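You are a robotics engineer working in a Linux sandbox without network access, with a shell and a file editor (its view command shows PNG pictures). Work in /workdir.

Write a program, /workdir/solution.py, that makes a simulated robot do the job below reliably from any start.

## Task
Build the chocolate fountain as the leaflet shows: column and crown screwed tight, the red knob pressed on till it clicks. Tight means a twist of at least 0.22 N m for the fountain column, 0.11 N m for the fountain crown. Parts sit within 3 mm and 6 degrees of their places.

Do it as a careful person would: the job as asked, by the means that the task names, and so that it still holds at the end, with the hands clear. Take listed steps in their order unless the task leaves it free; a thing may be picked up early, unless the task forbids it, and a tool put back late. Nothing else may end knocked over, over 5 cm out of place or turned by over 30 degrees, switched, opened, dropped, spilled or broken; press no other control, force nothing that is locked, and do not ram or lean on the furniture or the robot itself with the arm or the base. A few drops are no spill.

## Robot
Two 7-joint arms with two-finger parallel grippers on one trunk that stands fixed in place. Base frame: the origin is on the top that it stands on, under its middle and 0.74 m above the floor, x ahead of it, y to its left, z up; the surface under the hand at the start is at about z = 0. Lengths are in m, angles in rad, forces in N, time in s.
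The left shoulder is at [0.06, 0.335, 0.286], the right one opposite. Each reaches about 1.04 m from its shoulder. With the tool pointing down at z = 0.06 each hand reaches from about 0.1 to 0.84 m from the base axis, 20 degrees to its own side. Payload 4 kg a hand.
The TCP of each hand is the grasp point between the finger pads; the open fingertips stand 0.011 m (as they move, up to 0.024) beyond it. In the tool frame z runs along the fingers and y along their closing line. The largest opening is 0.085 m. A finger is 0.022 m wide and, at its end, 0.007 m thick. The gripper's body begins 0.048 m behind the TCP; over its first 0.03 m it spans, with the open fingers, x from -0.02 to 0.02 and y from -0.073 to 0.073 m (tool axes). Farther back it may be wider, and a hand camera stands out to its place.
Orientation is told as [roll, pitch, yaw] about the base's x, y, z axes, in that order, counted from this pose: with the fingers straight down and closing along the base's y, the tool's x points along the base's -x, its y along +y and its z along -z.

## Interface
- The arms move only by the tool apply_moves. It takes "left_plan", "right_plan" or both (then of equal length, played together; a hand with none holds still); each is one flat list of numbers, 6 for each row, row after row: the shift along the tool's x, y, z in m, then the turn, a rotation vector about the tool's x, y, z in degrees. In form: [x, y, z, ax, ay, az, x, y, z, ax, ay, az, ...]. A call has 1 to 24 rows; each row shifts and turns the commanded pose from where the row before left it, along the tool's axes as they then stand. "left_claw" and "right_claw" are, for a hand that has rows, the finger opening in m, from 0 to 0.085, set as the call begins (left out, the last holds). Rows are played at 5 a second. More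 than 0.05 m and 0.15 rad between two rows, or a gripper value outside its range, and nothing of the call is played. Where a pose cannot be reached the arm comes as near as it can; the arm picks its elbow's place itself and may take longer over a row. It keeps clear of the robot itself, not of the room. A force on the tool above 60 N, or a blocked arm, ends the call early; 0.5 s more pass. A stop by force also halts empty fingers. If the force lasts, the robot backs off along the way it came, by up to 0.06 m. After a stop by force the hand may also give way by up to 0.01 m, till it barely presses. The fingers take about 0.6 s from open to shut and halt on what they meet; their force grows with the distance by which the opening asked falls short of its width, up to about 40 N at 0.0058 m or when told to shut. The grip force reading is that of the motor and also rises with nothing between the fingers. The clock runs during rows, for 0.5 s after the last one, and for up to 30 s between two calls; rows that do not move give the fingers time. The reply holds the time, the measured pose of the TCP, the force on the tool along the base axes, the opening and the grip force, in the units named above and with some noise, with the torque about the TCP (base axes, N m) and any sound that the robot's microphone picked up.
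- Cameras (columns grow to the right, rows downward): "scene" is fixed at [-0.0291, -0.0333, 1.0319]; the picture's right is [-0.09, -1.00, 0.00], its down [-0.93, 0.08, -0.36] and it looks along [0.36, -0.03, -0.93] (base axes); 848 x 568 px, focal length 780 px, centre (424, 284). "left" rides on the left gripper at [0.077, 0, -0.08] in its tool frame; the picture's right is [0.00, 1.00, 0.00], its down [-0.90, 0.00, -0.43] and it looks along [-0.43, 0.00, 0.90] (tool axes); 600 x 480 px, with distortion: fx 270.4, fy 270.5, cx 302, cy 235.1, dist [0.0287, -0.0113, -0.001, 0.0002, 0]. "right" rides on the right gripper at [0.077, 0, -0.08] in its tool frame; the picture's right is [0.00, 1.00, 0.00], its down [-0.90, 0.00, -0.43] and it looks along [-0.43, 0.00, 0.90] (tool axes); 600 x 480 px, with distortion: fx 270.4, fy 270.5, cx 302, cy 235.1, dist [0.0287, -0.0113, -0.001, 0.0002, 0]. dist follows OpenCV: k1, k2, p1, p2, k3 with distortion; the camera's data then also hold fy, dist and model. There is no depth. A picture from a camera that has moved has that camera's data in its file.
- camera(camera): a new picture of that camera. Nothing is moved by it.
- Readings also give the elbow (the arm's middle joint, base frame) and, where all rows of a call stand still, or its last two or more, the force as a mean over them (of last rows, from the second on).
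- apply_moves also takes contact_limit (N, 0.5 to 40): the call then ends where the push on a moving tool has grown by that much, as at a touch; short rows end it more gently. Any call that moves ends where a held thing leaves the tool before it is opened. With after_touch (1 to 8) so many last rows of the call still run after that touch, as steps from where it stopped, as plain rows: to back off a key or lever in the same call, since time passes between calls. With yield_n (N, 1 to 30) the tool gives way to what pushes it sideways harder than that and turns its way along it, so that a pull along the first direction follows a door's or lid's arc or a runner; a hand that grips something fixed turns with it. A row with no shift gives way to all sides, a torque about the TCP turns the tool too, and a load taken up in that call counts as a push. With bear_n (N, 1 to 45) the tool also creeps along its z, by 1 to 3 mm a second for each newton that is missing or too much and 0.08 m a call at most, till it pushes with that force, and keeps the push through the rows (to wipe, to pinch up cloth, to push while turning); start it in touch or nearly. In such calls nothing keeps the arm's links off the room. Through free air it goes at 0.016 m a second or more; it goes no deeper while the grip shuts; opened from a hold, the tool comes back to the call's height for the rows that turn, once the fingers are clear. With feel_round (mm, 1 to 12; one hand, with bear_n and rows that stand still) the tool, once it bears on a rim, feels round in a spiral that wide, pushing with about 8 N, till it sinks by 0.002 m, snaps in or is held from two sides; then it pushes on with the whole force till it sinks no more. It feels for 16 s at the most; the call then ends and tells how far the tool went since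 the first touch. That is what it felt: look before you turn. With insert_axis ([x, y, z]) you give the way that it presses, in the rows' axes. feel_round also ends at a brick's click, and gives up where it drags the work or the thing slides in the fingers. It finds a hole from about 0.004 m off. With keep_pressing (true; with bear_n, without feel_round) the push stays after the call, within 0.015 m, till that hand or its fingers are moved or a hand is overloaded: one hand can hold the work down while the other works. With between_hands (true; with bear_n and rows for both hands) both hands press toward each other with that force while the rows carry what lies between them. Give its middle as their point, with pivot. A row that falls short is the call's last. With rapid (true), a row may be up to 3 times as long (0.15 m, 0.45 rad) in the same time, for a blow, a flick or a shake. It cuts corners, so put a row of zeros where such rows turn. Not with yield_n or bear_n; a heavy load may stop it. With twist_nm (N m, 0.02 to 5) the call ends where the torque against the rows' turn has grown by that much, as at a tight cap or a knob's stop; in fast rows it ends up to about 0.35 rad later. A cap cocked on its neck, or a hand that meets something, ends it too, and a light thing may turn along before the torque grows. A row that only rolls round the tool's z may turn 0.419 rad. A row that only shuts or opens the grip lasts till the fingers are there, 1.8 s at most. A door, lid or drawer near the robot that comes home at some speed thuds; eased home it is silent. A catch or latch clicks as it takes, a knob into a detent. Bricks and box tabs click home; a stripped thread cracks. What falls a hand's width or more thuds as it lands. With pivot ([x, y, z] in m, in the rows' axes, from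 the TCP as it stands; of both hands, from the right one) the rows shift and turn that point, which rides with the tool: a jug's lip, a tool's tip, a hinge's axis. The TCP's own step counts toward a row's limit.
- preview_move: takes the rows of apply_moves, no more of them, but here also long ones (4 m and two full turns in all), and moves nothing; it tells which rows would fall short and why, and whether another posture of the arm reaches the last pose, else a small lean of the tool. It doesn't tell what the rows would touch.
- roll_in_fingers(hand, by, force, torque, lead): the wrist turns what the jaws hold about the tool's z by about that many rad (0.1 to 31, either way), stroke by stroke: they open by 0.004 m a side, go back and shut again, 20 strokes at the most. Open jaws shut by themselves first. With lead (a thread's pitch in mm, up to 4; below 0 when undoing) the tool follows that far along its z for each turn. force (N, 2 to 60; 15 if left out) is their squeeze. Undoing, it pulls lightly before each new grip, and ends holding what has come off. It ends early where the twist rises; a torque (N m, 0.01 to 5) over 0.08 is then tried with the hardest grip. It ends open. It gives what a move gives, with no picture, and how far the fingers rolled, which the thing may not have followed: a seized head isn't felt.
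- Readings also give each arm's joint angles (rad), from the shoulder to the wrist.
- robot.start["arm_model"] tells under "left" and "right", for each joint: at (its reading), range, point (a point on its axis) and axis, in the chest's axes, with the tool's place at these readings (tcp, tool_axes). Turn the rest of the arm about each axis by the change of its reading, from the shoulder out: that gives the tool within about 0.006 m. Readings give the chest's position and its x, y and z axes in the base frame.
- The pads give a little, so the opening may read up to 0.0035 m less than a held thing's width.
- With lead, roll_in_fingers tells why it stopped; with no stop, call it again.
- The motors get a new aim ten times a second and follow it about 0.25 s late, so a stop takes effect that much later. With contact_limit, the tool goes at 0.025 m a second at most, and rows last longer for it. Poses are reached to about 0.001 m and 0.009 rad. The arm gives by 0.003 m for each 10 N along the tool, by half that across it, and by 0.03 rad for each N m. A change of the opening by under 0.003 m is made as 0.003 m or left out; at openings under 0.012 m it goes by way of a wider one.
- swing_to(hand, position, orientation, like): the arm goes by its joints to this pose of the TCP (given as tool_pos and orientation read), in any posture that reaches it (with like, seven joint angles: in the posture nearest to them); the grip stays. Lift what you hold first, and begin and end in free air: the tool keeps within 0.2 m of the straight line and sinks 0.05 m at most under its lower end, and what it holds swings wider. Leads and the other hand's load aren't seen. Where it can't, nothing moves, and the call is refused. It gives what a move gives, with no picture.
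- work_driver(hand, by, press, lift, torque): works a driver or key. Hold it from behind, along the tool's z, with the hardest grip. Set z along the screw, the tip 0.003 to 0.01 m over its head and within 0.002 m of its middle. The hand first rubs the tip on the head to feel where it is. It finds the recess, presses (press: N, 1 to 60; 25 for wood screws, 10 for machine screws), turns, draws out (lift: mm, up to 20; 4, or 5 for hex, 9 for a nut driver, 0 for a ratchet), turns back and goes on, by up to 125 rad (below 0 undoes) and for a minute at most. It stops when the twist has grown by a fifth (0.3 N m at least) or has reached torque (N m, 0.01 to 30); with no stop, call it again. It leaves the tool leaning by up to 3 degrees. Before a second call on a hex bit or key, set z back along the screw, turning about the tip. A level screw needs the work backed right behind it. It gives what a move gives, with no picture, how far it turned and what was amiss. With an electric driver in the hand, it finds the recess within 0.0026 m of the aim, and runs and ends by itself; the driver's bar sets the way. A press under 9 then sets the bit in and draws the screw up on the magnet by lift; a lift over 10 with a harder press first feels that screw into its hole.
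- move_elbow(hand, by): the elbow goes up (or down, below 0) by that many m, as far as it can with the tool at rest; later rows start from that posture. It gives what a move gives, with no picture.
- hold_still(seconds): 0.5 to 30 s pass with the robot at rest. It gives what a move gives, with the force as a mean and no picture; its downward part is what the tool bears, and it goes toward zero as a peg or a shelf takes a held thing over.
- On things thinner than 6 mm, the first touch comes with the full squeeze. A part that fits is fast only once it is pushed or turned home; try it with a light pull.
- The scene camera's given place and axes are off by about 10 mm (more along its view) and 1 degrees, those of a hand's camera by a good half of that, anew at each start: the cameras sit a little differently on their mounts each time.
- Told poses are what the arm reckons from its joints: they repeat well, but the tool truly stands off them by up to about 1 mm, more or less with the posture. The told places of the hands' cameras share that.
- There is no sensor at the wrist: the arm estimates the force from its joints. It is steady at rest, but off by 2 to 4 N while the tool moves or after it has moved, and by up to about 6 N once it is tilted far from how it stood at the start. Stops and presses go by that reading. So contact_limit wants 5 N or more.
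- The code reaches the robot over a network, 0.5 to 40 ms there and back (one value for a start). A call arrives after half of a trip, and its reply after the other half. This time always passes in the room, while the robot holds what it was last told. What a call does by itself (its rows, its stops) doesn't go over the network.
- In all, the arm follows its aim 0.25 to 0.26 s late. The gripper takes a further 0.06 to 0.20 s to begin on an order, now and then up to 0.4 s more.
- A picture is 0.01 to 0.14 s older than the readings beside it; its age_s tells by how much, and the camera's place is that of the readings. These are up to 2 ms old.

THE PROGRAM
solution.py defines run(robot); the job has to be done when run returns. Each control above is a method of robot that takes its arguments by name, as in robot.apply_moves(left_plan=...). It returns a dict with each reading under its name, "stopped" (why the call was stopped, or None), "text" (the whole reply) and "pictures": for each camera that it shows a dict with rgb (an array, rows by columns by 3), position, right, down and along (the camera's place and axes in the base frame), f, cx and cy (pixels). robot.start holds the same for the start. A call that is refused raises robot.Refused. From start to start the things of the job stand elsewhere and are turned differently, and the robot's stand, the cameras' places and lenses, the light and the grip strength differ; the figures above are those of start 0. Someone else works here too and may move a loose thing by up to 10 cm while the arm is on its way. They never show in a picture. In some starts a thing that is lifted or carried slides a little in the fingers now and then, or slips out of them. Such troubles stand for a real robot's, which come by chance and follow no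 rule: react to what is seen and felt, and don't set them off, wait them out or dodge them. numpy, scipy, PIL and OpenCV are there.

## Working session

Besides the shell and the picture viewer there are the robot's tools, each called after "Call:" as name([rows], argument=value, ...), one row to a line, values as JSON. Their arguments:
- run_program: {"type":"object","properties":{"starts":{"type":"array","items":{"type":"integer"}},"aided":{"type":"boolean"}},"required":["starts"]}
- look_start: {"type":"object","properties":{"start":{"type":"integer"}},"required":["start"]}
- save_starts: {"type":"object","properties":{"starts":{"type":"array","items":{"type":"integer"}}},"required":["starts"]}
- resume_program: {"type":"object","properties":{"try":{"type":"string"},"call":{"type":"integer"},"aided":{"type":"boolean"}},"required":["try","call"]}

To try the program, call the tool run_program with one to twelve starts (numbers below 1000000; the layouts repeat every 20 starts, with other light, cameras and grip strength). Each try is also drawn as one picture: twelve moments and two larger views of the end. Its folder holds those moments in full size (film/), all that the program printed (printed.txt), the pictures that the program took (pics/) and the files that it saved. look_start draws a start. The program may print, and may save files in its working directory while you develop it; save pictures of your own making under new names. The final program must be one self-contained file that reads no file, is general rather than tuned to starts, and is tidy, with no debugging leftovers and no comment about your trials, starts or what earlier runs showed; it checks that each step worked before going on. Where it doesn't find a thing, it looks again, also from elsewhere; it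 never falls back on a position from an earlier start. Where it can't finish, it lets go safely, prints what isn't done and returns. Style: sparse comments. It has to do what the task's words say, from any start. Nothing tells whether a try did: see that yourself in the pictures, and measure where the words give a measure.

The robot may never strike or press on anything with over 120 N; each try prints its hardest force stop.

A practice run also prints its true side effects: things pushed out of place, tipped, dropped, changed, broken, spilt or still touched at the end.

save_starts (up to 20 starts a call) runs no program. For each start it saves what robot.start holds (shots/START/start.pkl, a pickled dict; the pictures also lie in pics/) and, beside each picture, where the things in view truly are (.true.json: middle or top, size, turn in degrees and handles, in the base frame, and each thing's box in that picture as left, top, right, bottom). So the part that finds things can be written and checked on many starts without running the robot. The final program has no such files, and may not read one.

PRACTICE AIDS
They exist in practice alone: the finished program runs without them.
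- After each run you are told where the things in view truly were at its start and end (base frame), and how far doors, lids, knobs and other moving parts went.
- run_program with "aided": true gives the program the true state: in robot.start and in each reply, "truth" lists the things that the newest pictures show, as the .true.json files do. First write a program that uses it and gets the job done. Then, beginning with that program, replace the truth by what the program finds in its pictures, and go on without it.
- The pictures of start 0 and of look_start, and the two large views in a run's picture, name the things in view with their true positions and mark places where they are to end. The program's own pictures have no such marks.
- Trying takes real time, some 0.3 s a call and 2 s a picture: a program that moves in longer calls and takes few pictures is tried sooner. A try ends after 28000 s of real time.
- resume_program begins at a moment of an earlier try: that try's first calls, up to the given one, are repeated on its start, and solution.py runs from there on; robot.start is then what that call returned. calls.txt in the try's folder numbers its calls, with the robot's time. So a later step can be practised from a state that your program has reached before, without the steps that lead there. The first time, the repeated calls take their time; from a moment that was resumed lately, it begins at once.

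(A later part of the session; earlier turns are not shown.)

Call:
run_program(starts=[6,7,8,9,10,12,13,14,15,16,17,18], aided=true)

```text
start 6: the program ran to its end; ended at 277 s after 122 calls; force stops 0; side effects: none; picture: runs/020_start6/film.png
truly, at the start (base frame, m): fountain base middle [0.282, 0.037, 0.042], turned -100.0 degrees; fountain basin middle [0.365, 0.36, 0.021], turned -90.0 degrees; fountain auger middle [0.295, 0.21, 0.097], turned -90.0 degrees; large fountain tier middle [0.381, -0.284, 0.02], turned -87.0 degrees; middle fountain tier middle [0.245, -0.166, 0.02], turned -87.0 degrees; small fountain tier middle [0.237, -0.312, 0.02], turned -87.0 degrees; fountain column middle [0.405, 0.21, 0.079], turned -90.0 degrees; fountain crown middle [0.222, 0.4, 0.019], turned -90.0 degrees; auger knob middle [0.222, 0.3, 0.016], turned -90.0 degrees; leaflet middle [0.59, 0.058, 0.133], turned -90.0 degrees; tier tray middle [0.318, -0.232, 0.006], turned -87.0 degrees; basin tray middle [0.325, 0.315, 0.017], turned -90.0 degrees
truly, at the end (base frame, m): fountain base middle [0.282, 0.037, 0.042], turned -97.0 degrees; fountain basin middle [0.283, 0.038, 0.072], turned -165.0 degrees; fountain auger middle [0.295, 0.21, 0.097], turned -90.0 degrees; large fountain tier middle [0.381, -0.284, 0.02], turned -87.0 degrees; middle fountain tier middle [0.245, -0.166, 0.02], turned -87.0 degrees; small fountain tier middle [0.237, -0.312, 0.02], turned -87.0 degrees; fountain column middle [0.282, 0.037, 0.133], turned 112.0 degrees; fountain crown middle [0.222, 0.4, 0.019], turned -90.0 degrees; auger knob middle [0.222, 0.3, 0.016], turned -90.0 degrees
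 F[-1.3, 0.6, 0.2] w0.0596 q[ 1.9  0.6  1.5  1.9 -0.6  1.2 -1.4] 
  #112 237s l go<settle<screw p[0.2817 0.0358 0.2054] o[   0.     0.1 -105.4] F[0.0, 1.3, 0.7] w0.0596 q[ 1.9  0.6  1.5  1.9 -0.7  1.2 -1.5] 
  #113 247s l screw<run<run p[0.2831 0.0373 0.2034] o[ 0.   0.1 25.4] F[1.2, 0.4, -0.5] w0.0508 q[ 0.8  0.3 -0.2  1.9  0.1  1.   1.7] >> ['fingers rolled: 3.997', 'strokes: 2']
  #114 251s l screw<run<run p[0.2834 0.0372 0.2032] o[  -0.2   -0.1 -107.3] F[0.7, 0.3, -0.4] w0.0601 q[ 1.9  0.6  1.5  1.9 -0.7  1.2 -1.4] 
  #115 252s l go<settle<screw p[0.2824 0.0362 0.2037] o[   0.3    0.1 -105.3] F[0.9, 0.4, -1.1] w0.0601 q[ 1.9  0.7  1.5  1.9 -0.7  1.3 -1.4] 
  #116 266s l screw<run<run p[0.2814 0.0364 0.2036] o[  -0.1    0.3 -121.6] F[0.0, 0.9, -1.2] w0.0508 q[ 1.9  0.6  1.4  1.9 -0.6  1.2 -1.2] >> ['fingers rolled: 0.559', 'strokes: 2', 'stopped: the twist at the wrist rose to the torque asked for']
  #117 267s l grip<screw<run p[0.2814 0.0364 0.2036] o[  -0.1    0.3 -121.6] F[-0.1, 0.9, -1.3] w0.0601 q[ 1.9  0.6  1.4  1.9 -0.6  1.2 -1.2] 
  #118 268s l go<screw<run p[0.283  0.0358 0.2581] o[   0.     0.3 -121.6] F[0.8, 1.5, -0.4] w0.0601 q[ 1.9  0.5  1.5  1.8 -0.5  1.3 -1.3] 
     fit v[25] on_fountain<top_of column: 0.71 [0.2814 0.0369 0.0568] ax[ 0.001 -0.002] err [-0.5 -0.3 -1.7] tilt 0
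== put_on auger cpu 41
While trying to put on the auger: there is no way to take the auger.
== put_on auger cpu 42
While trying to put on the auger: there is no way to take the auger.
== put_on auger cpu 42
While trying to put on the auger: there is no way to take the auger.
== put_on auger cpu 42
While trying to put on the auger: there is no way to take the auger.
== put_on auger cpu 42
While trying to put on the auger: there is no way to take the auger.
== put_on auger cpu 42
While trying to put on the auger: there is no way to take the auger.
== put_on auger cpu 43
While trying to put on the auger: there is no way to take the auger.
Stopped: could not put on the auger. Not done: put on the auger, put on the large tier, put on the middle tier, put on the small tier, put on the crown, screw the crown tight, put on the knob, press the knob home.
  #121 274s l swing<swing<park p[0.3077 0.1688 0.3311] o[  -0.5  -16.4 -152.5] F[2.3, 0.1, -1.6] w0.0601 q[ 1.   0.1  0.7  1.7 -0.3  1.6 -0.7] dq 0.03 
  #122 277s l swing<swing<park p[0.2499 0.3088 0.45  ] o[ -0.1   0.2 179.9] F[0.8, 1.4, -1.4] w0.0601 q[ 0.1 -0.3 -0.   1.6  0.   1.8 -0.1] dq 0.01 
calls 122 looks 26 cpu 43

start 7: the program ran to its end; ended at 724 s after 397 calls; force stops 0; side effects: none; picture: runs/020_start7/film.png
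truly, at the start (base frame, m): fountain base middle [0.301, -0.031, 0.042], turned -89.0 degrees; fountain basin middle [0.365, 0.31, 0.021], turned -90.0 degrees; fountain auger middle [0.295, 0.16, 0.097], turned -90.0 degrees; large fountain tier middle [0.379, -0.33, 0.02], turned -85.0 degrees; middle fountain tier middle [0.239, -0.216, 0.02], turned -85.0 degrees; small fountain tier middle [0.236, -0.361, 0.02], turned -85.0 degrees; fountain column middle [0.405, 0.16, 0.079], turned -90.0 degrees; fountain crown middle [0.222, 0.35, 0.019], turned -90.0 degrees; auger knob middle [0.222, 0.25, 0.016], turned -90.0 degrees; leaflet middle [0.6, 0.006, 0.133], turned -90.0 degrees; tier tray middle [0.314, -0.28, 0.006], turned -85.0 degrees; basin tray middle [0.325, 0.265, 0.017], turned -90.0 degrees
truly, at the end (base frame, m): fountain base middle [0.301, -0.031, 0.042], turned -89.0 degrees; fountain basin middle [0.3, -0.031, 0.072], turned -150.0 degrees; fountain auger middle [0.301, -0.031, 0.163], turned -120.0 degrees; large fountain tier middle [0.3, -0.031, 0.096], turned -108.0 degrees; middle fountain tier middle [0.301, -0.031, 0.131], turned -116.0 degrees; small fountain tier middle [0.301, -0.031, 0.166], turned -56.0 degrees; fountain column middle [0.301, -0.031, 0.133], turned -177.0 degrees; fountain crown middle [0.301, -0.031, 0.213], turned -43.0 degrees; auger knob middle [0.301, -0.031, 0.255], turned -15.0 degrees
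 much as was asked; the commanded pose now li']
     fit v[81] <genexpr><in_hand knob: 0.66 [ 0.3022 -0.031   0.2454] ax[-0.005 -0.001] err [1.2 1.  0.9] tilt 0
     fit v[81] <genexpr><in_hand knob: 0.67 [ 0.3026 -0.0304  0.246 ] ax[0.    0.007] err [1.6 1.6 1.5] tilt 0
     fit v[81] seat<insert crown: 0.71 [ 0.3011 -0.0311  0.198 ] ax[0. 0.] err [ 0.1 -0.1 -0.5] tilt 0
     fit v[81] seat<insert auger: 0.53 [ 0.3014 -0.0315  0.073 ] ax[-0. -0.] err [ 0.4 -0.5  0. ] tilt 0
  #384 704s l grip<let_go<put_on p[ 0.3028 -0.029   0.2804] o[   0.   -19.5 -120.2] F[0.6, 0.0, 0.1] w0.0499 q[ 0.7  0.3 -0.   1.7 -0.4  1.1 -1.6] 
  #385 705s l go<let_go<put_on p[ 0.3079 -0.0206  0.3099] o[   0.1  -19.5 -120.2] F[-0.8, -0.9, -0.5] w0.0499 q[ 0.7  0.2 -0.   1.6 -0.4  1.2 -1.6] 
     fit v[82] on_fountain<sits knob: 0.70 [ 0.3014 -0.0305  0.2447] ax[-0.     0.006] err [0.4 0.5 0.2] tilt 0
== press knob cpu 65
  #388 708s l swing<swing<travel p[ 0.2992 -0.0323  0.3126] o[   0.     0.  -150.1] F[-0.9, 0.3, 0.3] w0.0499 q[ 1.   0.3 -0.   1.5  0.   1.4 -1.5] dq 0.02 
     fit v[83] locate<come_over stack9: 0.68 [ 0.3003 -0.0312 -0.0002] ax[0.004 0.   ] err [-0.6 -0.2 -0.7] tilt 0
     fit v[83] on_fountain<top_of knob: 0.72 [ 0.3016 -0.0311  0.2443] ax[-0.013 -0.005] err [ 0.4 -0.1 -0.2] tilt 0
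  #391 711s l grip<press<run p[ 0.2994 -0.0322  0.3125] o[   0.    0. -150.] F[-1.0, 0.4, 0.3] w0.0000 q[ 1.   0.3 -0.   1.5  0.   1.4 -1.5] 
  #392 712s l go<settle<press p[ 0.3014 -0.031   0.2968] o[   0.    -0.1 -150. ] F[0.4, -1.5, 2.5] w0.0000 q[ 1.   0.3 -0.   1.5  0.   1.3 -1.5] 
  #393 714s l press<run<run p[ 0.3015 -0.0312  0.2908] o[   0.    0. -150.] F[0.0, -0.6, 1.3] w0.0000 q[ 1.   0.3 -0.   1.5  0.   1.3 -1.5] >> ['stopped in row 8 (left hand): the force on the tool changed by as much as was asked; the commanded pose now li']
  #394 716s l press<run<run p[ 0.3026 -0.0331  0.2906] o[   0.8    0.  -150. ] F[-0.6, -0.2, 19.9] w0.0000 q[ 1.   0.3 -0.   1.5  0.   1.3 -1.5] 
  #395 718s l press<run<run p[ 0.3029 -0.033   0.2893] o[   1.1    0.  -150. ] F[-1.4, 0.0, 31.6] w0.0000 q[ 1.   0.3 -0.   1.5  0.   1.3 -1.5] >> ['heard: snap']
  #396 719s l press<run<run p[ 0.3012 -0.0318  0.3108] o[   0.1    0.1 -150. ] F[0.8, -1.1, -0.2] w0.0000 q[ 1.   0.3 -0.   1.5  0.   1.4 -1.5] 
The fountain is built.
  #397 724s l swing<swing<park p[0.2503 0.3084 0.4501] o[   0.     0.2 -179.8] F[1.1, -2.2, 1.4] w0.0000 q[ 0.1 -0.3  0.   1.6  0.   1.8 -0.1] dq 0.01 
calls 397 looks 84 cpu 66

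start 8: the program ran to its end; ended at 657 s after 341 calls; force stops 0; side effects: none; picture: runs/020_start8/film.png
truly, at the start (base frame, m): fountain base middle [0.298, -0.098, 0.042], turned -105.0 degrees; fountain basin middle [0.345, 0.218, 0.021], turned -94.0 degrees; fountain auger middle [0.265, 0.073, 0.097], turned -94.0 degrees; large fountain tier middle [0.356, -0.433, 0.02], turned -93.0 degrees; middle fountain tier middle [0.233, -0.301, 0.02], turned -93.0 degrees; small fountain tier middle [0.21, -0.445, 0.02], turned -93.0 degrees; fountain column middle [0.375, 0.066, 0.079], turned -94.0 degrees; fountain crown middle [0.204, 0.267, 0.019], turned -94.0 degrees; auger knob middle [0.198, 0.167, 0.016], turned -94.0 degrees; basin tray middle [0.302, 0.176, 0.017], turned -94.0 degrees; leaflet middle [0.592, -0.109, 0.133], turned -92.0 degrees; tier tray middle [0.299, -0.375, 0.006], turned -93.0 degrees; checked tea towel middle [0.608, -0.597, 0.023], its own corners [[0.498, -0.538, 0.001], [0.564, -0.687, 0.001], [0.655, -0.733, 0.019], [0.614, -0.437, 0.001]], 23% lying open
truly, at the end (base frame, m): fountain base middle [0.298, -0.098, 0.042], turned -105.0 degrees; fountain basin middle [0.298, -0.098, 0.072], turned -140.0 degrees; fountain auger middle [0.298, -0.098, 0.163], turned -138.0 degrees; large fountain tier middle [0.298, -0.098, 0.096], turned -109.0 degrees; middle fountain tier middle [0.298, -0.098, 0.131], turned -108.0 degrees; small fountain tier middle [0.298, -0.098, 0.166], turned -36.0 degrees; fountain column middle [0.298, -0.098, 0.133], turned -146.0 degrees; fountain crown middle [0.298, -0.098, 0.213], turned -77.0 degrees; auger knob middle [0.298, -0.098, 0.255], turned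 -33.0 degrees
    fit v[68] <genexpr><in_hand knob: 0.71 [ 0.2995 -0.0967  0.246 ] ax[ 0.008 -0.003] err [2.6 1.3 1.5] tilt 1
     fit v[68] seat<insert crown: 0.80 [ 0.2984 -0.0981  0.1981] ax[0.    0.001] err [ 0.4 -0.1 -0.4] tilt 0
     fit v[68] seat<insert auger: 0.59 [ 0.2981 -0.0979  0.073 ] ax[ 0. -0.] err [1.1 0.1 0. ] tilt 0
  #327 635s l grip<let_go<put_on p[ 0.3002 -0.0953  0.278 ] o[  -0.2  -20.4 -135.1] F[0.8, -0.1, 0.0] w0.0500 q[ 0.8  0.4  0.   1.5 -0.4  1.3 -1.5] 
  #328 636s l go<let_go<put_on p[ 0.3082 -0.0879  0.3066] o[  -0.1  -20.4 -135.1] F[-0.9, 0.1, 0.2] w0.0500 q[ 0.8  0.4  0.   1.4 -0.4  1.3 -1.5] 
     fit v[69] on_fountain<sits knob: 0.73 [ 0.2986 -0.0975  0.2445] ax[-0.005  0.002] err [ 1.5  0.6 -0. ] tilt 0
== press knob cpu 60
  #331 639s l swing<swing<travel p[ 0.3084 -0.0993  0.3557] o[   4.7   -7.9 -140.8] F[1.1, 0.9, 1.1] w0.0500 q[ 1.   0.4 -0.   1.3 -0.1  1.4 -1.6] dq 0.00 
  #332 640s l swing<swing<travel p[ 0.2978 -0.0992  0.3116] o[   0.    -0.1 -150.1] F[2.6, -1.1, 0.0] w0.0500 q[ 1.   0.4 -0.   1.3  0.   1.4 -1.6] dq 0.02 
     fit v[70] locate<come_over stack9: 0.77 [ 0.2987 -0.0989 -0.    ] ax[-0.     0.004] err [ 0.7 -0.7 -0.5] tilt 0
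     fit v[70] on_fountain<top_of knob: 0.78 [ 0.2992 -0.0976  0.2454] ax[-0.013  0.002] err [2.  0.4 0.9] tilt 0
  #335 643s l grip<press<run p[ 0.2976 -0.0995  0.312 ] o[   0.1   -0.1 -150. ] F[2.5, -1.4, 0.2] w0.0000 q[ 1.   0.4 -0.   1.3  0.   1.4 -1.6] 
  #336 644s l go<settle<press p[ 0.2987 -0.0977  0.2988] o[   0.1   -0.1 -149.9] F[2.1, -1.1, 0.3] w0.0000 q[ 1.   0.4 -0.   1.3  0.   1.4 -1.6] 
  #337 646s l press<run<run p[ 0.2986 -0.0981  0.2912] o[   0.1   -0.1 -150. ] F[1.8, -0.9, 0.7] w0.0000 q[ 1.   0.4 -0.   1.3  0.   1.4 -1.6] >> ['stopped in row 8 (left hand): the force on the tool changed by as much as was asked; the commanded pose now li']
  #338 648s l press<run<run p[ 0.2993 -0.0989  0.2908] o[   1.    -0.1 -150. ] F[2.0, -0.1, 20.0] w0.0000 q[ 1.   0.4 -0.   1.3  0.   1.3 -1.6] 
  #339 650s l press<run<run p[ 0.2998 -0.1002  0.2898] o[   1.5   -0.1 -150. ] F[1.6, 0.7, 33.0] w0.0000 q[ 1.   0.4 -0.   1.4  0.   1.3 -1.6] >> ['heard: snap']
  #340 652s l press<run<run p[ 0.2986 -0.0985  0.3092] o[   0.    -0.1 -150. ] F[2.0, 0.6, 0.2] w0.0000 q[ 1.   0.4 -0.   1.3  0.   1.4 -1.6] 
The fountain is built.
  #341 656s l swing<swing<park p[0.2496 0.3088 0.4497] o[  0.1   0.  180. ] F[2.6, -1.0, -0.1] w0.0000 q[ 0.1 -0.3  0.   1.6  0.   1.8 -0.1] dq 0.01 
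calls 341 looks 71 cpu 61

start 9: the program ran to its end; ended at 661 s after 355 calls; force stops 0; side effects: none; picture: runs/020_start9/film.png
truly, at the start (base frame, m): fountain base middle [0.388, -0.052, 0.042], turned -105.0 degrees; fountain basin middle [0.405, 0.274, 0.021], turned -89.0 degrees; fountain auger middle [0.339, 0.122, 0.097], turned -89.0 degrees; large fountain tier middle [0.383, -0.381, 0.02], turned -85.0 degrees; middle fountain tier middle [0.244, -0.267, 0.02], turned -85.0 degrees; small fountain tier middle [0.24, -0.413, 0.02], turned -85.0 degrees; fountain column middle [0.449, 0.125, 0.079], turned -89.0 degrees; fountain crown middle [0.261, 0.31, 0.019], turned -89.0 degrees; auger knob middle [0.264, 0.21, 0.016], turned -89.0 degrees; basin tray middle [0.366, 0.228, 0.017], turned -89.0 degrees; leaflet middle [0.636, -0.045, 0.133], turned -90.0 degrees; tier tray middle [0.319, -0.331, 0.006], turned -85.0 degrees
truly, at the end (base frame, m): fountain base middle [0.388, -0.052, 0.042], turned -105.0 degrees; fountain basin middle [0.389, -0.053, 0.072], turned 76.0 degrees; fountain auger middle [0.388, -0.053, 0.163], turned -178.0 degrees; large fountain tier middle [0.388, -0.052, 0.096], turned -71.0 degrees; middle fountain tier middle [0.388, -0.052, 0.131], turned -102.0 degrees; small fountain tier middle [0.389, -0.053, 0.166], turned -42.0 degrees; fountain column middle [0.388, -0.052, 0.133], turned -170.0 degrees; fountain crown middle [0.388, -0.052, 0.213], turned 169.0 degrees; auger knob middle [0.388, -0.053, 0.255], turned 1.0 degrees
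 fit v[70] <genexpr><in_hand knob: 0.68 [ 0.3887 -0.0532  0.246 ] ax[0.005 0.012] err [0.8 2.  1.5] tilt 0
     fit v[70] seat<insert crown: 0.70 [ 0.3885 -0.0534  0.1981] ax[0.    0.001] err [ 0.5 -1.4 -0.4] tilt 0
     fit v[70] seat<insert auger: 0.71 [ 0.3884 -0.0535  0.073 ] ax[ 0. -0.] err [0.4 0.5 0. ] tilt 1
  #341 639s l grip<let_go<put_on p[ 0.3889 -0.0493  0.2784] o[   0.3  -20.  -105.1] F[3.2, -0.6, 1.3] w0.0500 q[ 0.7  0.4  0.   1.5 -0.4  1.1 -1.8] 
  #342 640s l go<let_go<put_on p[ 0.3929 -0.0398  0.3078] o[   0.4  -20.  -105.1] F[1.9, -1.5, 1.8] w0.0500 q[ 0.6  0.3  0.   1.5 -0.4  1.2 -1.8] 
     fit v[71] on_fountain<sits knob: 0.72 [ 0.3881 -0.0529  0.245 ] ax[-0.008  0.006] err [0.1 0.2 0.5] tilt 0
== press knob cpu 62
  #345 643s l swing<swing<travel p[ 0.3954 -0.0539  0.3594] o[   5.6   -9.8 -111.7] F[0.1, -1.0, 1.0] w0.0500 q[ 0.8  0.4  0.   1.3 -0.1  1.4 -2. ] dq 0.04 
  #346 644s l swing<swing<travel p[ 0.3882 -0.0543  0.3117] o[  -0.1   -0.2 -120.2] F[0.0, -2.8, -0.2] w0.0500 q[ 0.9  0.5  0.   1.2 -0.   1.4 -1.9] dq 0.02 
     fit v[72] locate<come_over stack9: 0.68 [ 0.389  -0.0534 -0.0003] ax[-0.003  0.002] err [ 0.9 -1.3 -0.8] tilt 0
     fit v[72] on_fountain<top_of knob: 0.52 [ 0.3882 -0.0528  0.2452] ax[-0.008 -0.016] err [0.1 0.  0.7] tilt 0
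  #349 647s l grip<press<run p[ 0.3882 -0.0542  0.3124] o[  -0.1   -0.2 -120.1] F[0.0, -2.7, -0.2] w0.0000 q[ 0.9  0.5  0.   1.2 -0.   1.4 -1.9] 
  #350 648s l go<settle<press p[ 0.3886 -0.053   0.298 ] o[  -0.1   -0.2 -120.1] F[1.6, -1.2, 1.2] w0.0000 q[ 0.9  0.5  0.   1.3 -0.   1.4 -1.9] 
  #351 650s l press<run<run p[ 0.3886 -0.0535  0.2914] o[  -0.1   -0.2 -120.1] F[0.0, -0.9, 1.9] w0.0000 q[ 0.9  0.5  0.   1.3 -0.   1.4 -1.9] >> ['stopped in row 7 (left hand): the force on the tool changed by as much as was asked; the commanded pose now li']
  #352 652s l press<run<run p[ 0.3894 -0.0542  0.2911] o[   0.6   -0.5 -120.1] F[0.4, -1.3, 18.8] w0.0000 q[ 0.9  0.5  0.   1.3 -0.   1.4 -1.9] 
  #353 654s l press<run<run p[ 0.3904 -0.0553  0.2898] o[   1.2   -0.5 -120.1] F[-0.2, -0.3, 32.2] w0.0000 q[ 0.9  0.5  0.   1.3 -0.   1.4 -1.9] >> ['heard: snap']
  #354 655s l press<run<run p[ 0.3886 -0.0537  0.3092] o[   0.1   -0.1 -120.1] F[1.3, -2.1, 0.7] w0.0000 q[ 0.9  0.5  0.   1.2 -0.   1.4 -1.9] 
The fountain is built.
  #355 661s l swing<swing<park p[0.2502 0.3078 0.4495] o[   0.2    0.  -179.7] F[2.1, -2.1, 3.0] w0.0000 q[ 0.1 -0.3  0.   1.6  0.   1.8 -0.1] dq 0.01 
calls 355 looks 73 cpu 63

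start 10: the program ran to its end; ended at 669 s after 342 calls; force stops 0; side effects: none; picture: runs/020_start10/film.png
truly, at the start (base frame, m): fountain base middle [0.396, -0.126, 0.042], turned -92.0 degrees; fountain basin middle [0.402, 0.165, 0.021], turned -91.0 degrees; fountain auger middle [0.33, 0.016, 0.097], turned -91.0 degrees; large fountain tier middle [0.433, -0.468, 0.02], turned -89.0 degrees; middle fountain tier middle [0.302, -0.344, 0.02], turned -89.0 degrees; small fountain tier middle [0.288, -0.489, 0.02], turned -89.0 degrees; fountain column middle [0.44, 0.015, 0.079], turned -91.0 degrees; fountain crown middle [0.259, 0.207, 0.019], turned -91.0 degrees; auger knob middle [0.258, 0.107, 0.016], turned -91.0 degrees; basin tray middle [0.361, 0.121, 0.017], turned -91.0 degrees; tier tray middle [0.373, -0.413, 0.006], turned -89.0 degrees; leaflet middle [0.649, -0.149, 0.133], turned -90.0 degrees
truly, at the end (base frame, m): fountain base middle [0.396, -0.126, 0.042], turned -92.0 degrees; fountain basin middle [0.397, -0.126, 0.072], turned 59.0 degrees; fountain auger middle [0.396, -0.126, 0.163], turned -121.0 degrees; large fountain tier middle [0.396, -0.126, 0.096], turned 120.0 degrees; middle fountain tier middle [0.396, -0.126, 0.131], turned -105.0 degrees; small fountain tier middle [0.396, -0.126, 0.166], turned -59.0 degrees; fountain column middle [0.396, -0.126, 0.133], turned 172.0 degrees; fountain crown middle [0.396, -0.126, 0.213], turned -132.0 degrees; auger knob middle [0.396, -0.126, 0.255], turned -136.0 degrees
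 changed by as much as was asked; the commanded pose now l']
     fit v[68] <genexpr><in_hand knob: 0.61 [ 0.3968 -0.1245  0.2453] ax[ 0.006 -0.002] err [-0.1  1.5  0.8] tilt 1
     fit v[68] <genexpr><in_hand knob: 0.61 [ 0.3967 -0.1245  0.2454] ax[0.009 0.002] err [-0.2  1.5  0.9] tilt 1
     fit v[68] seat<insert crown: 0.76 [ 0.3965 -0.1254  0.1981] ax[-0.  0.] err [ 0.5  0.6 -0.4] tilt 0
     fit v[68] seat<insert auger: 0.00 [ 0.3965 -0.1254  0.073 ] ax[0. 0.] err [-0.5  0.6 -0. ] tilt 0
  #329 652s r grip<let_go<put_on p[ 0.3967 -0.1253  0.276 ] o[  0.1  -0.8 -59.6] F[1.2, -1.4, 1.3] w0.0500 q[ 0.5  0.2 -0.1  1.7  0.   1.2  1.5] 
  #330 653s r go<let_go<put_on p[ 0.3957 -0.1251  0.3071] o[  0.1  -0.8 -59.6] F[0.8, 0.1, 0.9] w0.0500 q[ 0.5  0.2 -0.1  1.6  0.   1.3  1.5] 
     fit v[69] on_fountain<sits knob: 0.71 [ 0.3966 -0.1246  0.2446] ax[ 0.014 -0.005] err [-0.3  1.4  0.1] tilt 0
== press knob cpu 60
  #333 655s r swing<swing<travel p[ 0.3962 -0.1247  0.3127] o[  0.1  -0.1 -60.1] F[1.9, -1.3, 0.9] w0.0500 q[ 0.5  0.2 -0.1  1.6  0.   1.3  1.5] dq 0.06 
     fit v[70] locate<come_over stack9: 0.76 [ 0.3968 -0.1253 -0.0006] ax[-0. -0.] err [ 0.7  0.7 -1.1] tilt 0
     fit v[70] on_fountain<top_of knob: 0.69 [ 0.3967 -0.1246  0.2442] ax[ 0.004 -0.004] err [-0.2  1.4 -0.3] tilt 0
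  #336 658s r grip<press<run p[ 0.3961 -0.1245  0.3124] o[  0.1  -0.1 -60.1] F[1.9, -1.3, 1.1] w0.0000 q[ 0.5  0.2 -0.1  1.6  0.   1.3  1.5] 
  #337 659s r go<settle<press p[ 0.3968 -0.1241  0.2979] o[  0.1  -0.1 -60.1] F[1.2, -0.3, 1.4] w0.0000 q[ 0.5  0.2 -0.1  1.6  0.   1.3  1.5] 
  #338 661s r press<run<run p[ 0.3977 -0.124   0.2912] o[  0.1  -0.1 -60.1] F[0.3, -0.5, 1.6] w0.0000 q[ 0.5  0.2 -0.1  1.6  0.   1.3  1.5] >> ['stopped in row 7 (right hand): the force on the tool changed by as much as was asked; the commanded pose now l']
  #339 663s r press<run<run p[ 0.3988 -0.1237  0.2899] o[  0.7  -0.1 -60.1] F[1.4, -1.3, 19.1] w0.0000 q[ 0.5  0.2 -0.1  1.7  0.   1.2  1.5] >> ['heard: snap']
  #340 664s r press<run<run p[ 0.3974 -0.1248  0.3209] o[  0.1   0.  -60.1] F[1.2, -2.3, 2.6] w0.0000 q[ 0.5  0.2 -0.1  1.6  0.   1.4  1.5] 
The fountain is built.
  #341 666s r swing<swing<park p[ 0.3846 -0.3494  0.3928] o[   0.4   -0.4 -120. ] F[2.1, -0.8, 0.3] w0.0000 q[0.  0.  0.1 1.6 0.  1.6 1.1] dq 0.11 
  #342 668s r swing<swing<park p[ 0.2511 -0.4792  0.4503] o[ -0.2   0.  179.9] F[0.7, -0.4, -0.8] w0.0000 q[-0.7 -0.2 -0.   1.5 -0.   1.8  0.7] dq 0.02 
calls 342 looks 71 cpu 61

start 12: the program ran to its end; ended at 663 s after 372 calls; force stops 0; side effects: none; picture: runs/020_start12/film.png
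truly, at the start (base frame, m): fountain base middle [0.345, -0.03, 0.042], turned -89.0 degrees; fountain basin middle [0.365, 0.31, 0.021], turned -90.0 degrees; fountain auger middle [0.295, 0.16, 0.097], turned -90.0 degrees; large fountain tier middle [0.357, -0.35, 0.02], turned -98.0 degrees; middle fountain tier middle [0.246, -0.207, 0.02], turned -98.0 degrees; small fountain tier middle [0.211, -0.349, 0.02], turned -98.0 degrees; fountain column middle [0.405, 0.16, 0.079], turned -90.0 degrees; fountain crown middle [0.222, 0.35, 0.019], turned -90.0 degrees; auger knob middle [0.222, 0.25, 0.016], turned -90.0 degrees; basin tray middle [0.325, 0.265, 0.017], turned -90.0 degrees; leaflet middle [0.592, 0.004, 0.133], turned -92.0 degrees; tier tray middle [0.305, -0.287, 0.006], turned -98.0 degrees
truly, at the end (base frame, m): fountain base middle [0.344, -0.03, 0.042], turned -92.0 degrees; fountain basin middle [0.344, -0.031, 0.072], turned -123.0 degrees; fountain auger middle [0.345, -0.03, 0.163], turned -166.0 degrees; large fountain tier middle [0.344, -0.03, 0.096], turned -86.0 degrees; middle fountain tier middle [0.344, -0.03, 0.131], turned -132.0 degrees; small fountain tier middle [0.344, -0.03, 0.166], turned -71.0 degrees; fountain column middle [0.344, -0.03, 0.133], turned -163.0 degrees; fountain crown middle [0.344, -0.03, 0.213], turned -60.0 degrees; auger knob middle [0.345, -0.03, 0.255], turned -1.0 degrees
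ommanded pose now li']
     fit v[73] <genexpr><in_hand knob: 0.75 [ 0.3442 -0.0303  0.2448] ax[ 0.006 -0.   ] err [0.3 1.7 0.3] tilt 0
     fit v[73] <genexpr><in_hand knob: 0.77 [ 0.3444 -0.0297  0.2452] ax[0.005 0.009] err [0.5 2.4 0.7] tilt 0
     fit v[73] seat<insert crown: 0.76 [ 0.3442 -0.0301  0.1979] ax[0. 0.] err [ 0.2 -0.1 -0.6] tilt 0
     fit v[73] seat<insert auger: 0.70 [ 0.3443 -0.0303  0.073 ] ax[ 0. -0.] err [-0.6  0.7  0. ] tilt 1
  #359 643s l grip<let_go<put_on p[ 0.3454 -0.0283  0.2774] o[   0.1  -19.9 -105.5] F[-0.4, -0.4, 0.0] w0.0500 q[ 0.7  0.3  0.   1.7 -0.4  1.1 -1.8] 
  #360 644s l go<let_go<put_on p[ 0.348  -0.0174  0.306 ] o[   0.1  -19.9 -105.5] F[-1.1, -0.5, -0.1] w0.0500 q[ 0.7  0.2  0.   1.6 -0.4  1.1 -1.8] 
     fit v[74] on_fountain<sits knob: 0.74 [ 0.345  -0.0299  0.2439] ax[-0.008 -0.005] err [-0.1  0.1 -0.6] tilt 0
== press knob cpu 67
  #363 647s l swing<swing<travel p[ 0.3508 -0.0146  0.3753] o[   3.3  -10.9 -109.2] F[-1.0, -1.1, -1.2] w0.0500 q[ 0.7  0.2 -0.   1.4 -0.1  1.4 -2. ] dq 0.01 
  #364 648s l swing<swing<travel p[ 0.3426 -0.0321  0.3123] o[  -0.2    0.  -120. ] F[0.0, 0.3, 0.3] w0.0500 q[ 0.9  0.4 -0.   1.4  0.   1.4 -2. ] dq 0.01 
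     fit v[75] locate<come_over stack9: 0.72 [ 0.344  -0.0303 -0.0001] ax[0.002 0.003] err [ 0.1 -0.2 -0.6] tilt 0
     fit v[75] on_fountain<top_of knob: 0.57 [ 0.3448 -0.0296  0.2439] ax[-0.001 -0.019] err [-0.2  0.2 -0.6] tilt 0
  #367 651s l grip<press<run p[ 0.3427 -0.032   0.3127] o[  -0.1    0.  -120. ] F[0.1, 0.4, 0.1] w0.0000 q[ 0.9  0.4 -0.   1.4  0.   1.4 -2. ] 
  #368 652s l go<settle<press p[ 0.3449 -0.03    0.2969] o[  -0.1   -0.1 -120. ] F[-1.5, -0.8, 0.2] w0.0000 q[ 0.9  0.4 -0.   1.4  0.   1.3 -1.9] 
  #369 654s l press<run<run p[ 0.345  -0.0303  0.2911] o[  -0.1    0.  -120. ] F[-0.4, -1.0, 0.5] w0.0000 q[ 0.9  0.4 -0.   1.4  0.   1.3 -1.9] >> ['stopped in row 7 (left hand): the force on the tool changed by as much as was asked; the commanded pose now li']
  #370 656s l press<run<run p[ 0.346  -0.0317  0.2898] o[   0.7   -0.3 -119.9] F[-0.5, 0.1, 20.1] w0.0000 q[ 0.9  0.4 -0.   1.5  0.   1.3 -1.9] >> ['heard: snap']
  #371 657s l press<run<run p[ 0.3453 -0.0303  0.3172] o[   0.1    0.1 -119.9] F[-0.2, 0.0, -1.2] w0.0000 q[ 0.9  0.4 -0.   1.4  0.   1.4 -2. ] 
The fountain is built.
  #372 663s l swing<swing<park p[0.2499 0.3086 0.4502] o[  -0.1   -0.2 -179.9] F[0.1, -0.6, -0.6] w0.0000 q[ 0.1 -0.3  0.   1.6  0.   1.8 -0.1] dq 0.01 
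calls 372 looks 76 cpu 67

start 13: the program ran to its end; ended at 639 s after 337 calls; force stops 0; side effects: none; picture: runs/020_start13/film.png
truly, at the start (base frame, m): fountain base middle [0.28, -0.003, 0.042], turned -76.0 degrees; fountain basin middle [0.36, 0.316, 0.021], turned -91.0 degrees; fountain auger middle [0.288, 0.167, 0.097], turned -91.0 degrees; large fountain tier middle [0.36, -0.355, 0.02], turned -99.0 degrees; middle fountain tier middle [0.251, -0.212, 0.02], turned -99.0 degrees; small fountain tier middle [0.214, -0.353, 0.02], turned -99.0 degrees; fountain column middle [0.398, 0.166, 0.079], turned -91.0 degrees; fountain crown middle [0.217, 0.358, 0.019], turned -91.0 degrees; auger knob middle [0.216, 0.258, 0.016], turned -91.0 degrees; leaflet middle [0.593, -0.047, 0.133], turned -90.0 degrees; tier tray middle [0.309, -0.292, 0.006], turned -99.0 degrees; basin tray middle [0.319, 0.272, 0.017], turned -91.0 degrees
truly, at the end (base frame, m): fountain base middle [0.28, -0.003, 0.042], turned -77.0 degrees; fountain basin middle [0.28, -0.004, 0.072], turned -166.0 degrees; fountain auger middle [0.28, -0.003, 0.163], turned -106.0 degrees; large fountain tier middle [0.28, -0.003, 0.096], turned -72.0 degrees; middle fountain tier middle [0.28, -0.003, 0.131], turned -117.0 degrees; small fountain tier middle [0.28, -0.003, 0.166], turned -56.0 degrees; fountain column middle [0.28, -0.003, 0.133], turned 154.0 degrees; fountain crown middle [0.28, -0.003, 0.213], turned -62.0 degrees; auger knob middle [0.28, -0.003, 0.255], turned -16.0 degrees
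as asked; the commanded pose now li']
     fit v[68] <genexpr><in_hand knob: 0.70 [ 0.2804 -0.0035  0.2455] ax[0.005 0.004] err [1.4 1.5 1. ] tilt 0
     fit v[68] <genexpr><in_hand knob: 0.71 [ 0.2805 -0.0031  0.2458] ax[0.011 0.009] err [1.7 2.  1.3] tilt 0
     fit v[68] seat<insert crown: 0.77 [ 0.28   -0.0037  0.1979] ax[0. 0.] err [-0.  -0.7 -0.6] tilt 0
     fit v[68] seat<insert auger: 0.64 [ 0.28   -0.0039  0.073 ] ax[ 0. -0.] err [-0.   0.1  0. ] tilt 1
  #324 620s l grip<let_go<put_on p[ 0.2814 -0.0008  0.2775] o[   0.1  -20.2 -119.8] F[0.7, -1.6, -1.1] w0.0500 q[ 0.7  0.2  0.   1.8 -0.4  1.1 -1.6] 
  #325 621s l go<let_go<put_on p[0.2868 0.0085 0.3062] o[   0.2  -20.2 -119.8] F[1.1, -0.6, -0.5] w0.0500 q[ 0.7  0.2  0.   1.8 -0.4  1.2 -1.6] 
     fit v[69] on_fountain<sits knob: 0.70 [ 0.2801 -0.0026  0.2444] ax[0.002 0.003] err [ 0.2  0.4 -0.1] tilt 0
== press knob cpu 61
  #328 624s l swing<swing<travel p[0.2881 0.0122 0.3687] o[   4.5   -9.1 -131.5] F[1.4, -0.8, -0.6] w0.0500 q[ 0.8  0.1 -0.   1.6 -0.2  1.4 -1.7] dq 0.02 
  #329 625s l swing<swing<travel p[ 0.2793 -0.0049  0.3128] o[  -0.1    0.1 -149.8] F[1.4, -0.4, 0.0] w0.0500 q[ 1.   0.2  0.   1.6  0.   1.3 -1.5] dq 0.01 
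     fit v[70] locate<come_over stack9: 0.77 [ 0.2807 -0.0037 -0.0003] ax[0.    0.002] err [ 0.7 -0.6 -0.8] tilt 0
     fit v[70] on_fountain<top_of knob: 0.76 [ 0.2814 -0.0026  0.245 ] ax[-0.013 -0.003] err [1.2 0.4 0.5] tilt 0
  #332 628s l grip<press<run p[ 0.2793 -0.0049  0.3126] o[   0.     0.1 -150. ] F[1.0, 1.1, 0.5] w0.0000 q[ 1.   0.2 -0.   1.6  0.   1.3 -1.5] 
  #333 629s l go<settle<press p[ 0.2806 -0.0023  0.2974] o[   0.     0.1 -150.1] F[0.8, -0.5, -0.8] w0.0000 q[ 1.   0.2 -0.   1.6  0.   1.3 -1.5] 
  #334 631s l press<run<run p[ 0.281  -0.0034  0.2908] o[   0.     0.1 -150. ] F[0.8, -0.8, 1.6] w0.0000 q[ 1.   0.2 -0.   1.6  0.   1.3 -1.5] >> ['stopped in row 7 (left hand): the force on the tool changed by as much as was asked; the commanded pose now li']
  #335 633s l press<run<run p[ 0.2825 -0.0051  0.2896] o[   0.8    0.1 -150.1] F[0.2, -0.3, 20.9] w0.0000 q[ 1.   0.2 -0.   1.6  0.   1.2 -1.5] >> ['heard: snap']
  #336 634s l press<run<run p[ 0.2815 -0.0032  0.3196] o[   0.1   -0.1 -150.1] F[0.6, -1.6, -0.1] w0.0000 q[ 1.   0.2 -0.   1.6  0.   1.4 -1.5] 
The fountain is built.
  #337 639s l swing<swing<park p[0.2498 0.3087 0.4502] o[  -0.1    0.1 -179.7] F[1.3, -0.7, -0.3] w0.0000 q[ 0.1 -0.3  0.   1.6  0.   1.8 -0.1] dq 0.01 
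calls 337 looks 71 cpu 62

start 14: the program ran to its end; ended at 655 s after 350 calls; force stops 0; side effects: none; picture: runs/020_start14/film.png
truly, at the start (base frame, m): fountain base middle [0.408, -0.036, 0.042], turned -93.0 degrees; fountain basin middle [0.369, 0.27, 0.021], turned -93.0 degrees; fountain auger middle [0.29, 0.125, 0.097], turned -93.0 degrees; large fountain tier middle [0.38, -0.397, 0.02], turned -75.0 degrees; middle fountain tier middle [0.222, -0.311, 0.02], turned -75.0 degrees; small fountain tier middle [0.246, -0.454, 0.02], turned -75.0 degrees; fountain column middle [0.4, 0.118, 0.079], turned -93.0 degrees; fountain crown middle [0.229, 0.319, 0.019], turned -93.0 degrees; auger knob middle [0.223, 0.219, 0.016], turned -93.0 degrees; basin tray middle [0.327, 0.228, 0.017], turned -93.0 degrees; leaflet middle [0.641, -0.024, 0.133], turned -91.0 degrees; tier tray middle [0.308, -0.36, 0.006], turned -75.0 degrees
truly, at the end (base frame, m): fountain base middle [0.408, -0.036, 0.042], turned -94.0 degrees; fountain basin middle [0.408, -0.035, 0.072], turned 82.0 degrees; fountain auger middle [0.407, -0.036, 0.163], turned -169.0 degrees; large fountain tier middle [0.408, -0.036, 0.096], turned -60.0 degrees; middle fountain tier middle [0.407, -0.036, 0.131], turned -105.0 degrees; small fountain tier middle [0.408, -0.036, 0.166], turned -30.0 degrees; fountain column middle [0.408, -0.036, 0.133], turned -116.0 degrees; fountain crown middle [0.408, -0.036, 0.213], turned -44.0 degrees; auger knob middle [0.407, -0.036, 0.255], turned 137.0 degrees
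n p[ 0.4027 -0.0382  0.2785] o[ -0.5 -20.4  15.6] F[1.3, 0.0, 1.5] w0.0221 q[ 1.   0.4 -0.1  1.5  0.4  1.2  1.7] >> ['stopped in row 4 (left hand): the force on the tool changed by as much as was asked; the commanded pose now li']
     fit v[70] <genexpr><in_hand knob: 0.71 [ 0.4072 -0.0368  0.2448] ax[0.006 0.002] err [-1.8 -0.8  0.3] tilt 0
     fit v[70] <genexpr><in_hand knob: 0.72 [ 0.4069 -0.0369  0.2449] ax[0.004 0.002] err [-2.  -0.9  0.4] tilt 0
     fit v[70] seat<insert crown: 0.72 [ 0.407  -0.0359  0.1978] ax[-0. -0.] err [-1.   0.1 -0.7] tilt 0
     fit v[70] seat<insert auger: 0.66 [ 0.4072 -0.0367  0.073 ] ax[ 0. -0.] err [-0.8 -0.7 -0. ] tilt 1
  #338 636s l grip<let_go<put_on p[ 0.4027 -0.0378  0.2785] o[ -0.2 -20.   15.4] F[0.2, -0.8, -0.3] w0.0503 q[ 1.   0.4 -0.1  1.5  0.4  1.2  1.7] 
  #339 637s l go<let_go<put_on p[ 0.392  -0.0406  0.3078] o[ -0.2 -20.   15.4] F[0.6, -0.5, -0.6] w0.0503 q[ 1.   0.4 -0.1  1.4  0.4  1.3  1.7] 
     fit v[71] on_fountain<sits knob: 0.71 [ 0.4075 -0.0361  0.2432] ax[0.012 0.013] err [-0.4  0.1 -1.3] tilt 0
== press knob cpu 60
  #342 640s l swing<swing<travel p[ 0.4073 -0.0351  0.3127] o[ 0.2 -0.2 30.1] F[0.4, -0.2, -2.7] w0.0503 q[ 0.8  0.5  0.   1.2 -0.   1.5  1.8] dq 0.02 
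     fit v[72] locate<come_over stack9: 0.74 [ 0.4083 -0.0351 -0.0006] ax[-0.002 -0.005] err [ 0.2  0.7 -1.1] tilt 0
     fit v[72] on_fountain<top_of knob: 0.70 [ 0.4074 -0.0367  0.2433] ax[0.023 0.017] err [-0.3 -0.5 -1.2] tilt 0
  #345 644s l grip<press<run p[ 0.4071 -0.0356  0.3129] o[-0.2  0.1 30.1] F[0.2, 1.6, -2.3] w0.0000 q[ 0.8  0.5  0.   1.2 -0.   1.4  1.8] 
  #346 644s l go<settle<press p[ 0.4079 -0.0361  0.2958] o[-0.1  0.1 30.1] F[0.3, 0.1, -1.1] w0.0000 q[ 0.8  0.5  0.   1.3 -0.   1.4  1.8] 
  #347 646s l press<run<run p[ 0.4083 -0.036   0.2903] o[-0.2  0.1 30.1] F[0.1, 1.3, 0.6] w0.0000 q[ 0.8  0.5  0.   1.3 -0.   1.4  1.8] >> ['stopped in row 7 (left hand): the force on the tool changed by as much as was asked; the commanded pose now li']
  #348 648s l press<run<run p[ 0.409  -0.0373  0.2891] o[-1.1 -0.1 30.1] F[0.4, 1.6, 20.8] w0.0000 q[ 0.8  0.5  0.   1.3 -0.   1.4  1.8] >> ['heard: snap']
  #349 649s l press<run<run p[ 0.4081 -0.0365  0.3154] o[-0.1 -0.1 30.1] F[0.8, 0.2, -2.2] w0.0000 q[0.8 0.5 0.  1.2 0.  1.5 1.8] 
The fountain is built.
  #350 655s l swing<swing<park p[0.2499 0.3084 0.45  ] o[   0.1    0.2 -179.9] F[0.8, 0.1, -1.2] w0.0000 q[ 0.1 -0.3 -0.   1.6 -0.   1.8 -0.1] dq 0.00 
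calls 350 looks 73 cpu 61

start 15: the program ran to its end; ended at 644 s after 344 calls; force stops 0; side effects: none; picture: runs/020_start15/film.png
truly, at the start (base frame, m): fountain base middle [0.343, 0.031, 0.042], turned -90.0 degrees; fountain basin middle [0.365, 0.36, 0.021], turned -90.0 degrees; fountain auger middle [0.295, 0.21, 0.097], turned -90.0 degrees; large fountain tier middle [0.38, -0.277, 0.02], turned -94.0 degrees; middle fountain tier middle [0.258, -0.145, 0.02], turned -94.0 degrees; small fountain tier middle [0.234, -0.288, 0.02], turned -94.0 degrees; fountain column middle [0.405, 0.21, 0.079], turned -90.0 degrees; fountain crown middle [0.222, 0.4, 0.019], turned -90.0 degrees; auger knob middle [0.222, 0.3, 0.016], turned -90.0 degrees; leaflet middle [0.59, 0.045, 0.133], turned -90.0 degrees; basin tray middle [0.325, 0.315, 0.017], turned -90.0 degrees; tier tray middle [0.324, -0.219, 0.006], turned -94.0 degrees
truly, at the end (base frame, m): fountain base middle [0.343, 0.031, 0.042], turned -90.0 degrees; fountain basin middle [0.343, 0.032, 0.072], turned 165.0 degrees; fountain auger middle [0.343, 0.032, 0.163], turned -135.0 degrees; large fountain tier middle [0.343, 0.031, 0.096], turned -97.0 degrees; middle fountain tier middle [0.343, 0.031, 0.131], turned -127.0 degrees; small fountain tier middle [0.343, 0.031, 0.166], turned -82.0 degrees; fountain column middle [0.343, 0.031, 0.133], turned -172.0 degrees; fountain crown middle [0.343, 0.031, 0.213], turned -75.0 degrees; auger knob middle [0.343, 0.032, 0.255], turned -75.0 degrees
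x[-0.004  0.004] err [0.6 0.8 0.1] tilt 0
     fit v[68] <genexpr><in_hand knob: 0.69 [0.3437 0.0329 0.2448] ax[-0.004  0.009] err [0.7 1.  0.3] tilt 0
     fit v[68] seat<insert crown: 0.78 [0.3433 0.031  0.1981] ax[0. 0.] err [ 0.3  0.  -0.4] tilt 0
     fit v[68] seat<insert auger: 0.75 [0.3431 0.0311 0.073 ] ax[-0.  0.] err [ 0.1 -0.9  0. ] tilt 0
  #330 622s l grip<let_go<put_on p[0.3454 0.0389 0.2781] o[  -0.2  -35.  -104.9] F[-0.1, 0.0, 0.9] w0.0496 q[ 0.4  0.2  0.   1.9 -0.7  1.1 -1.3] 
  #331 623s l go<let_go<put_on p[0.3493 0.0565 0.3034] o[  -0.2  -35.  -104.9] F[-0.5, -2.5, -0.2] w0.0496 q[ 0.3  0.2  0.   1.9 -0.7  1.2 -1.3] 
     fit v[69] on_fountain<sits knob: 0.72 [0.3435 0.0327 0.2444] ax[0.003 0.011] err [ 0.6  0.8 -0.1] tilt 0
== press knob cpu 63
  #334 626s l swing<swing<travel p[0.3659 0.0456 0.3525] o[   9.9  -22.9 -131.9] F[-0.4, -0.6, -0.7] w0.0496 q[ 0.5  0.2  0.1  1.6 -0.5  1.3 -1.2] dq 0.02 
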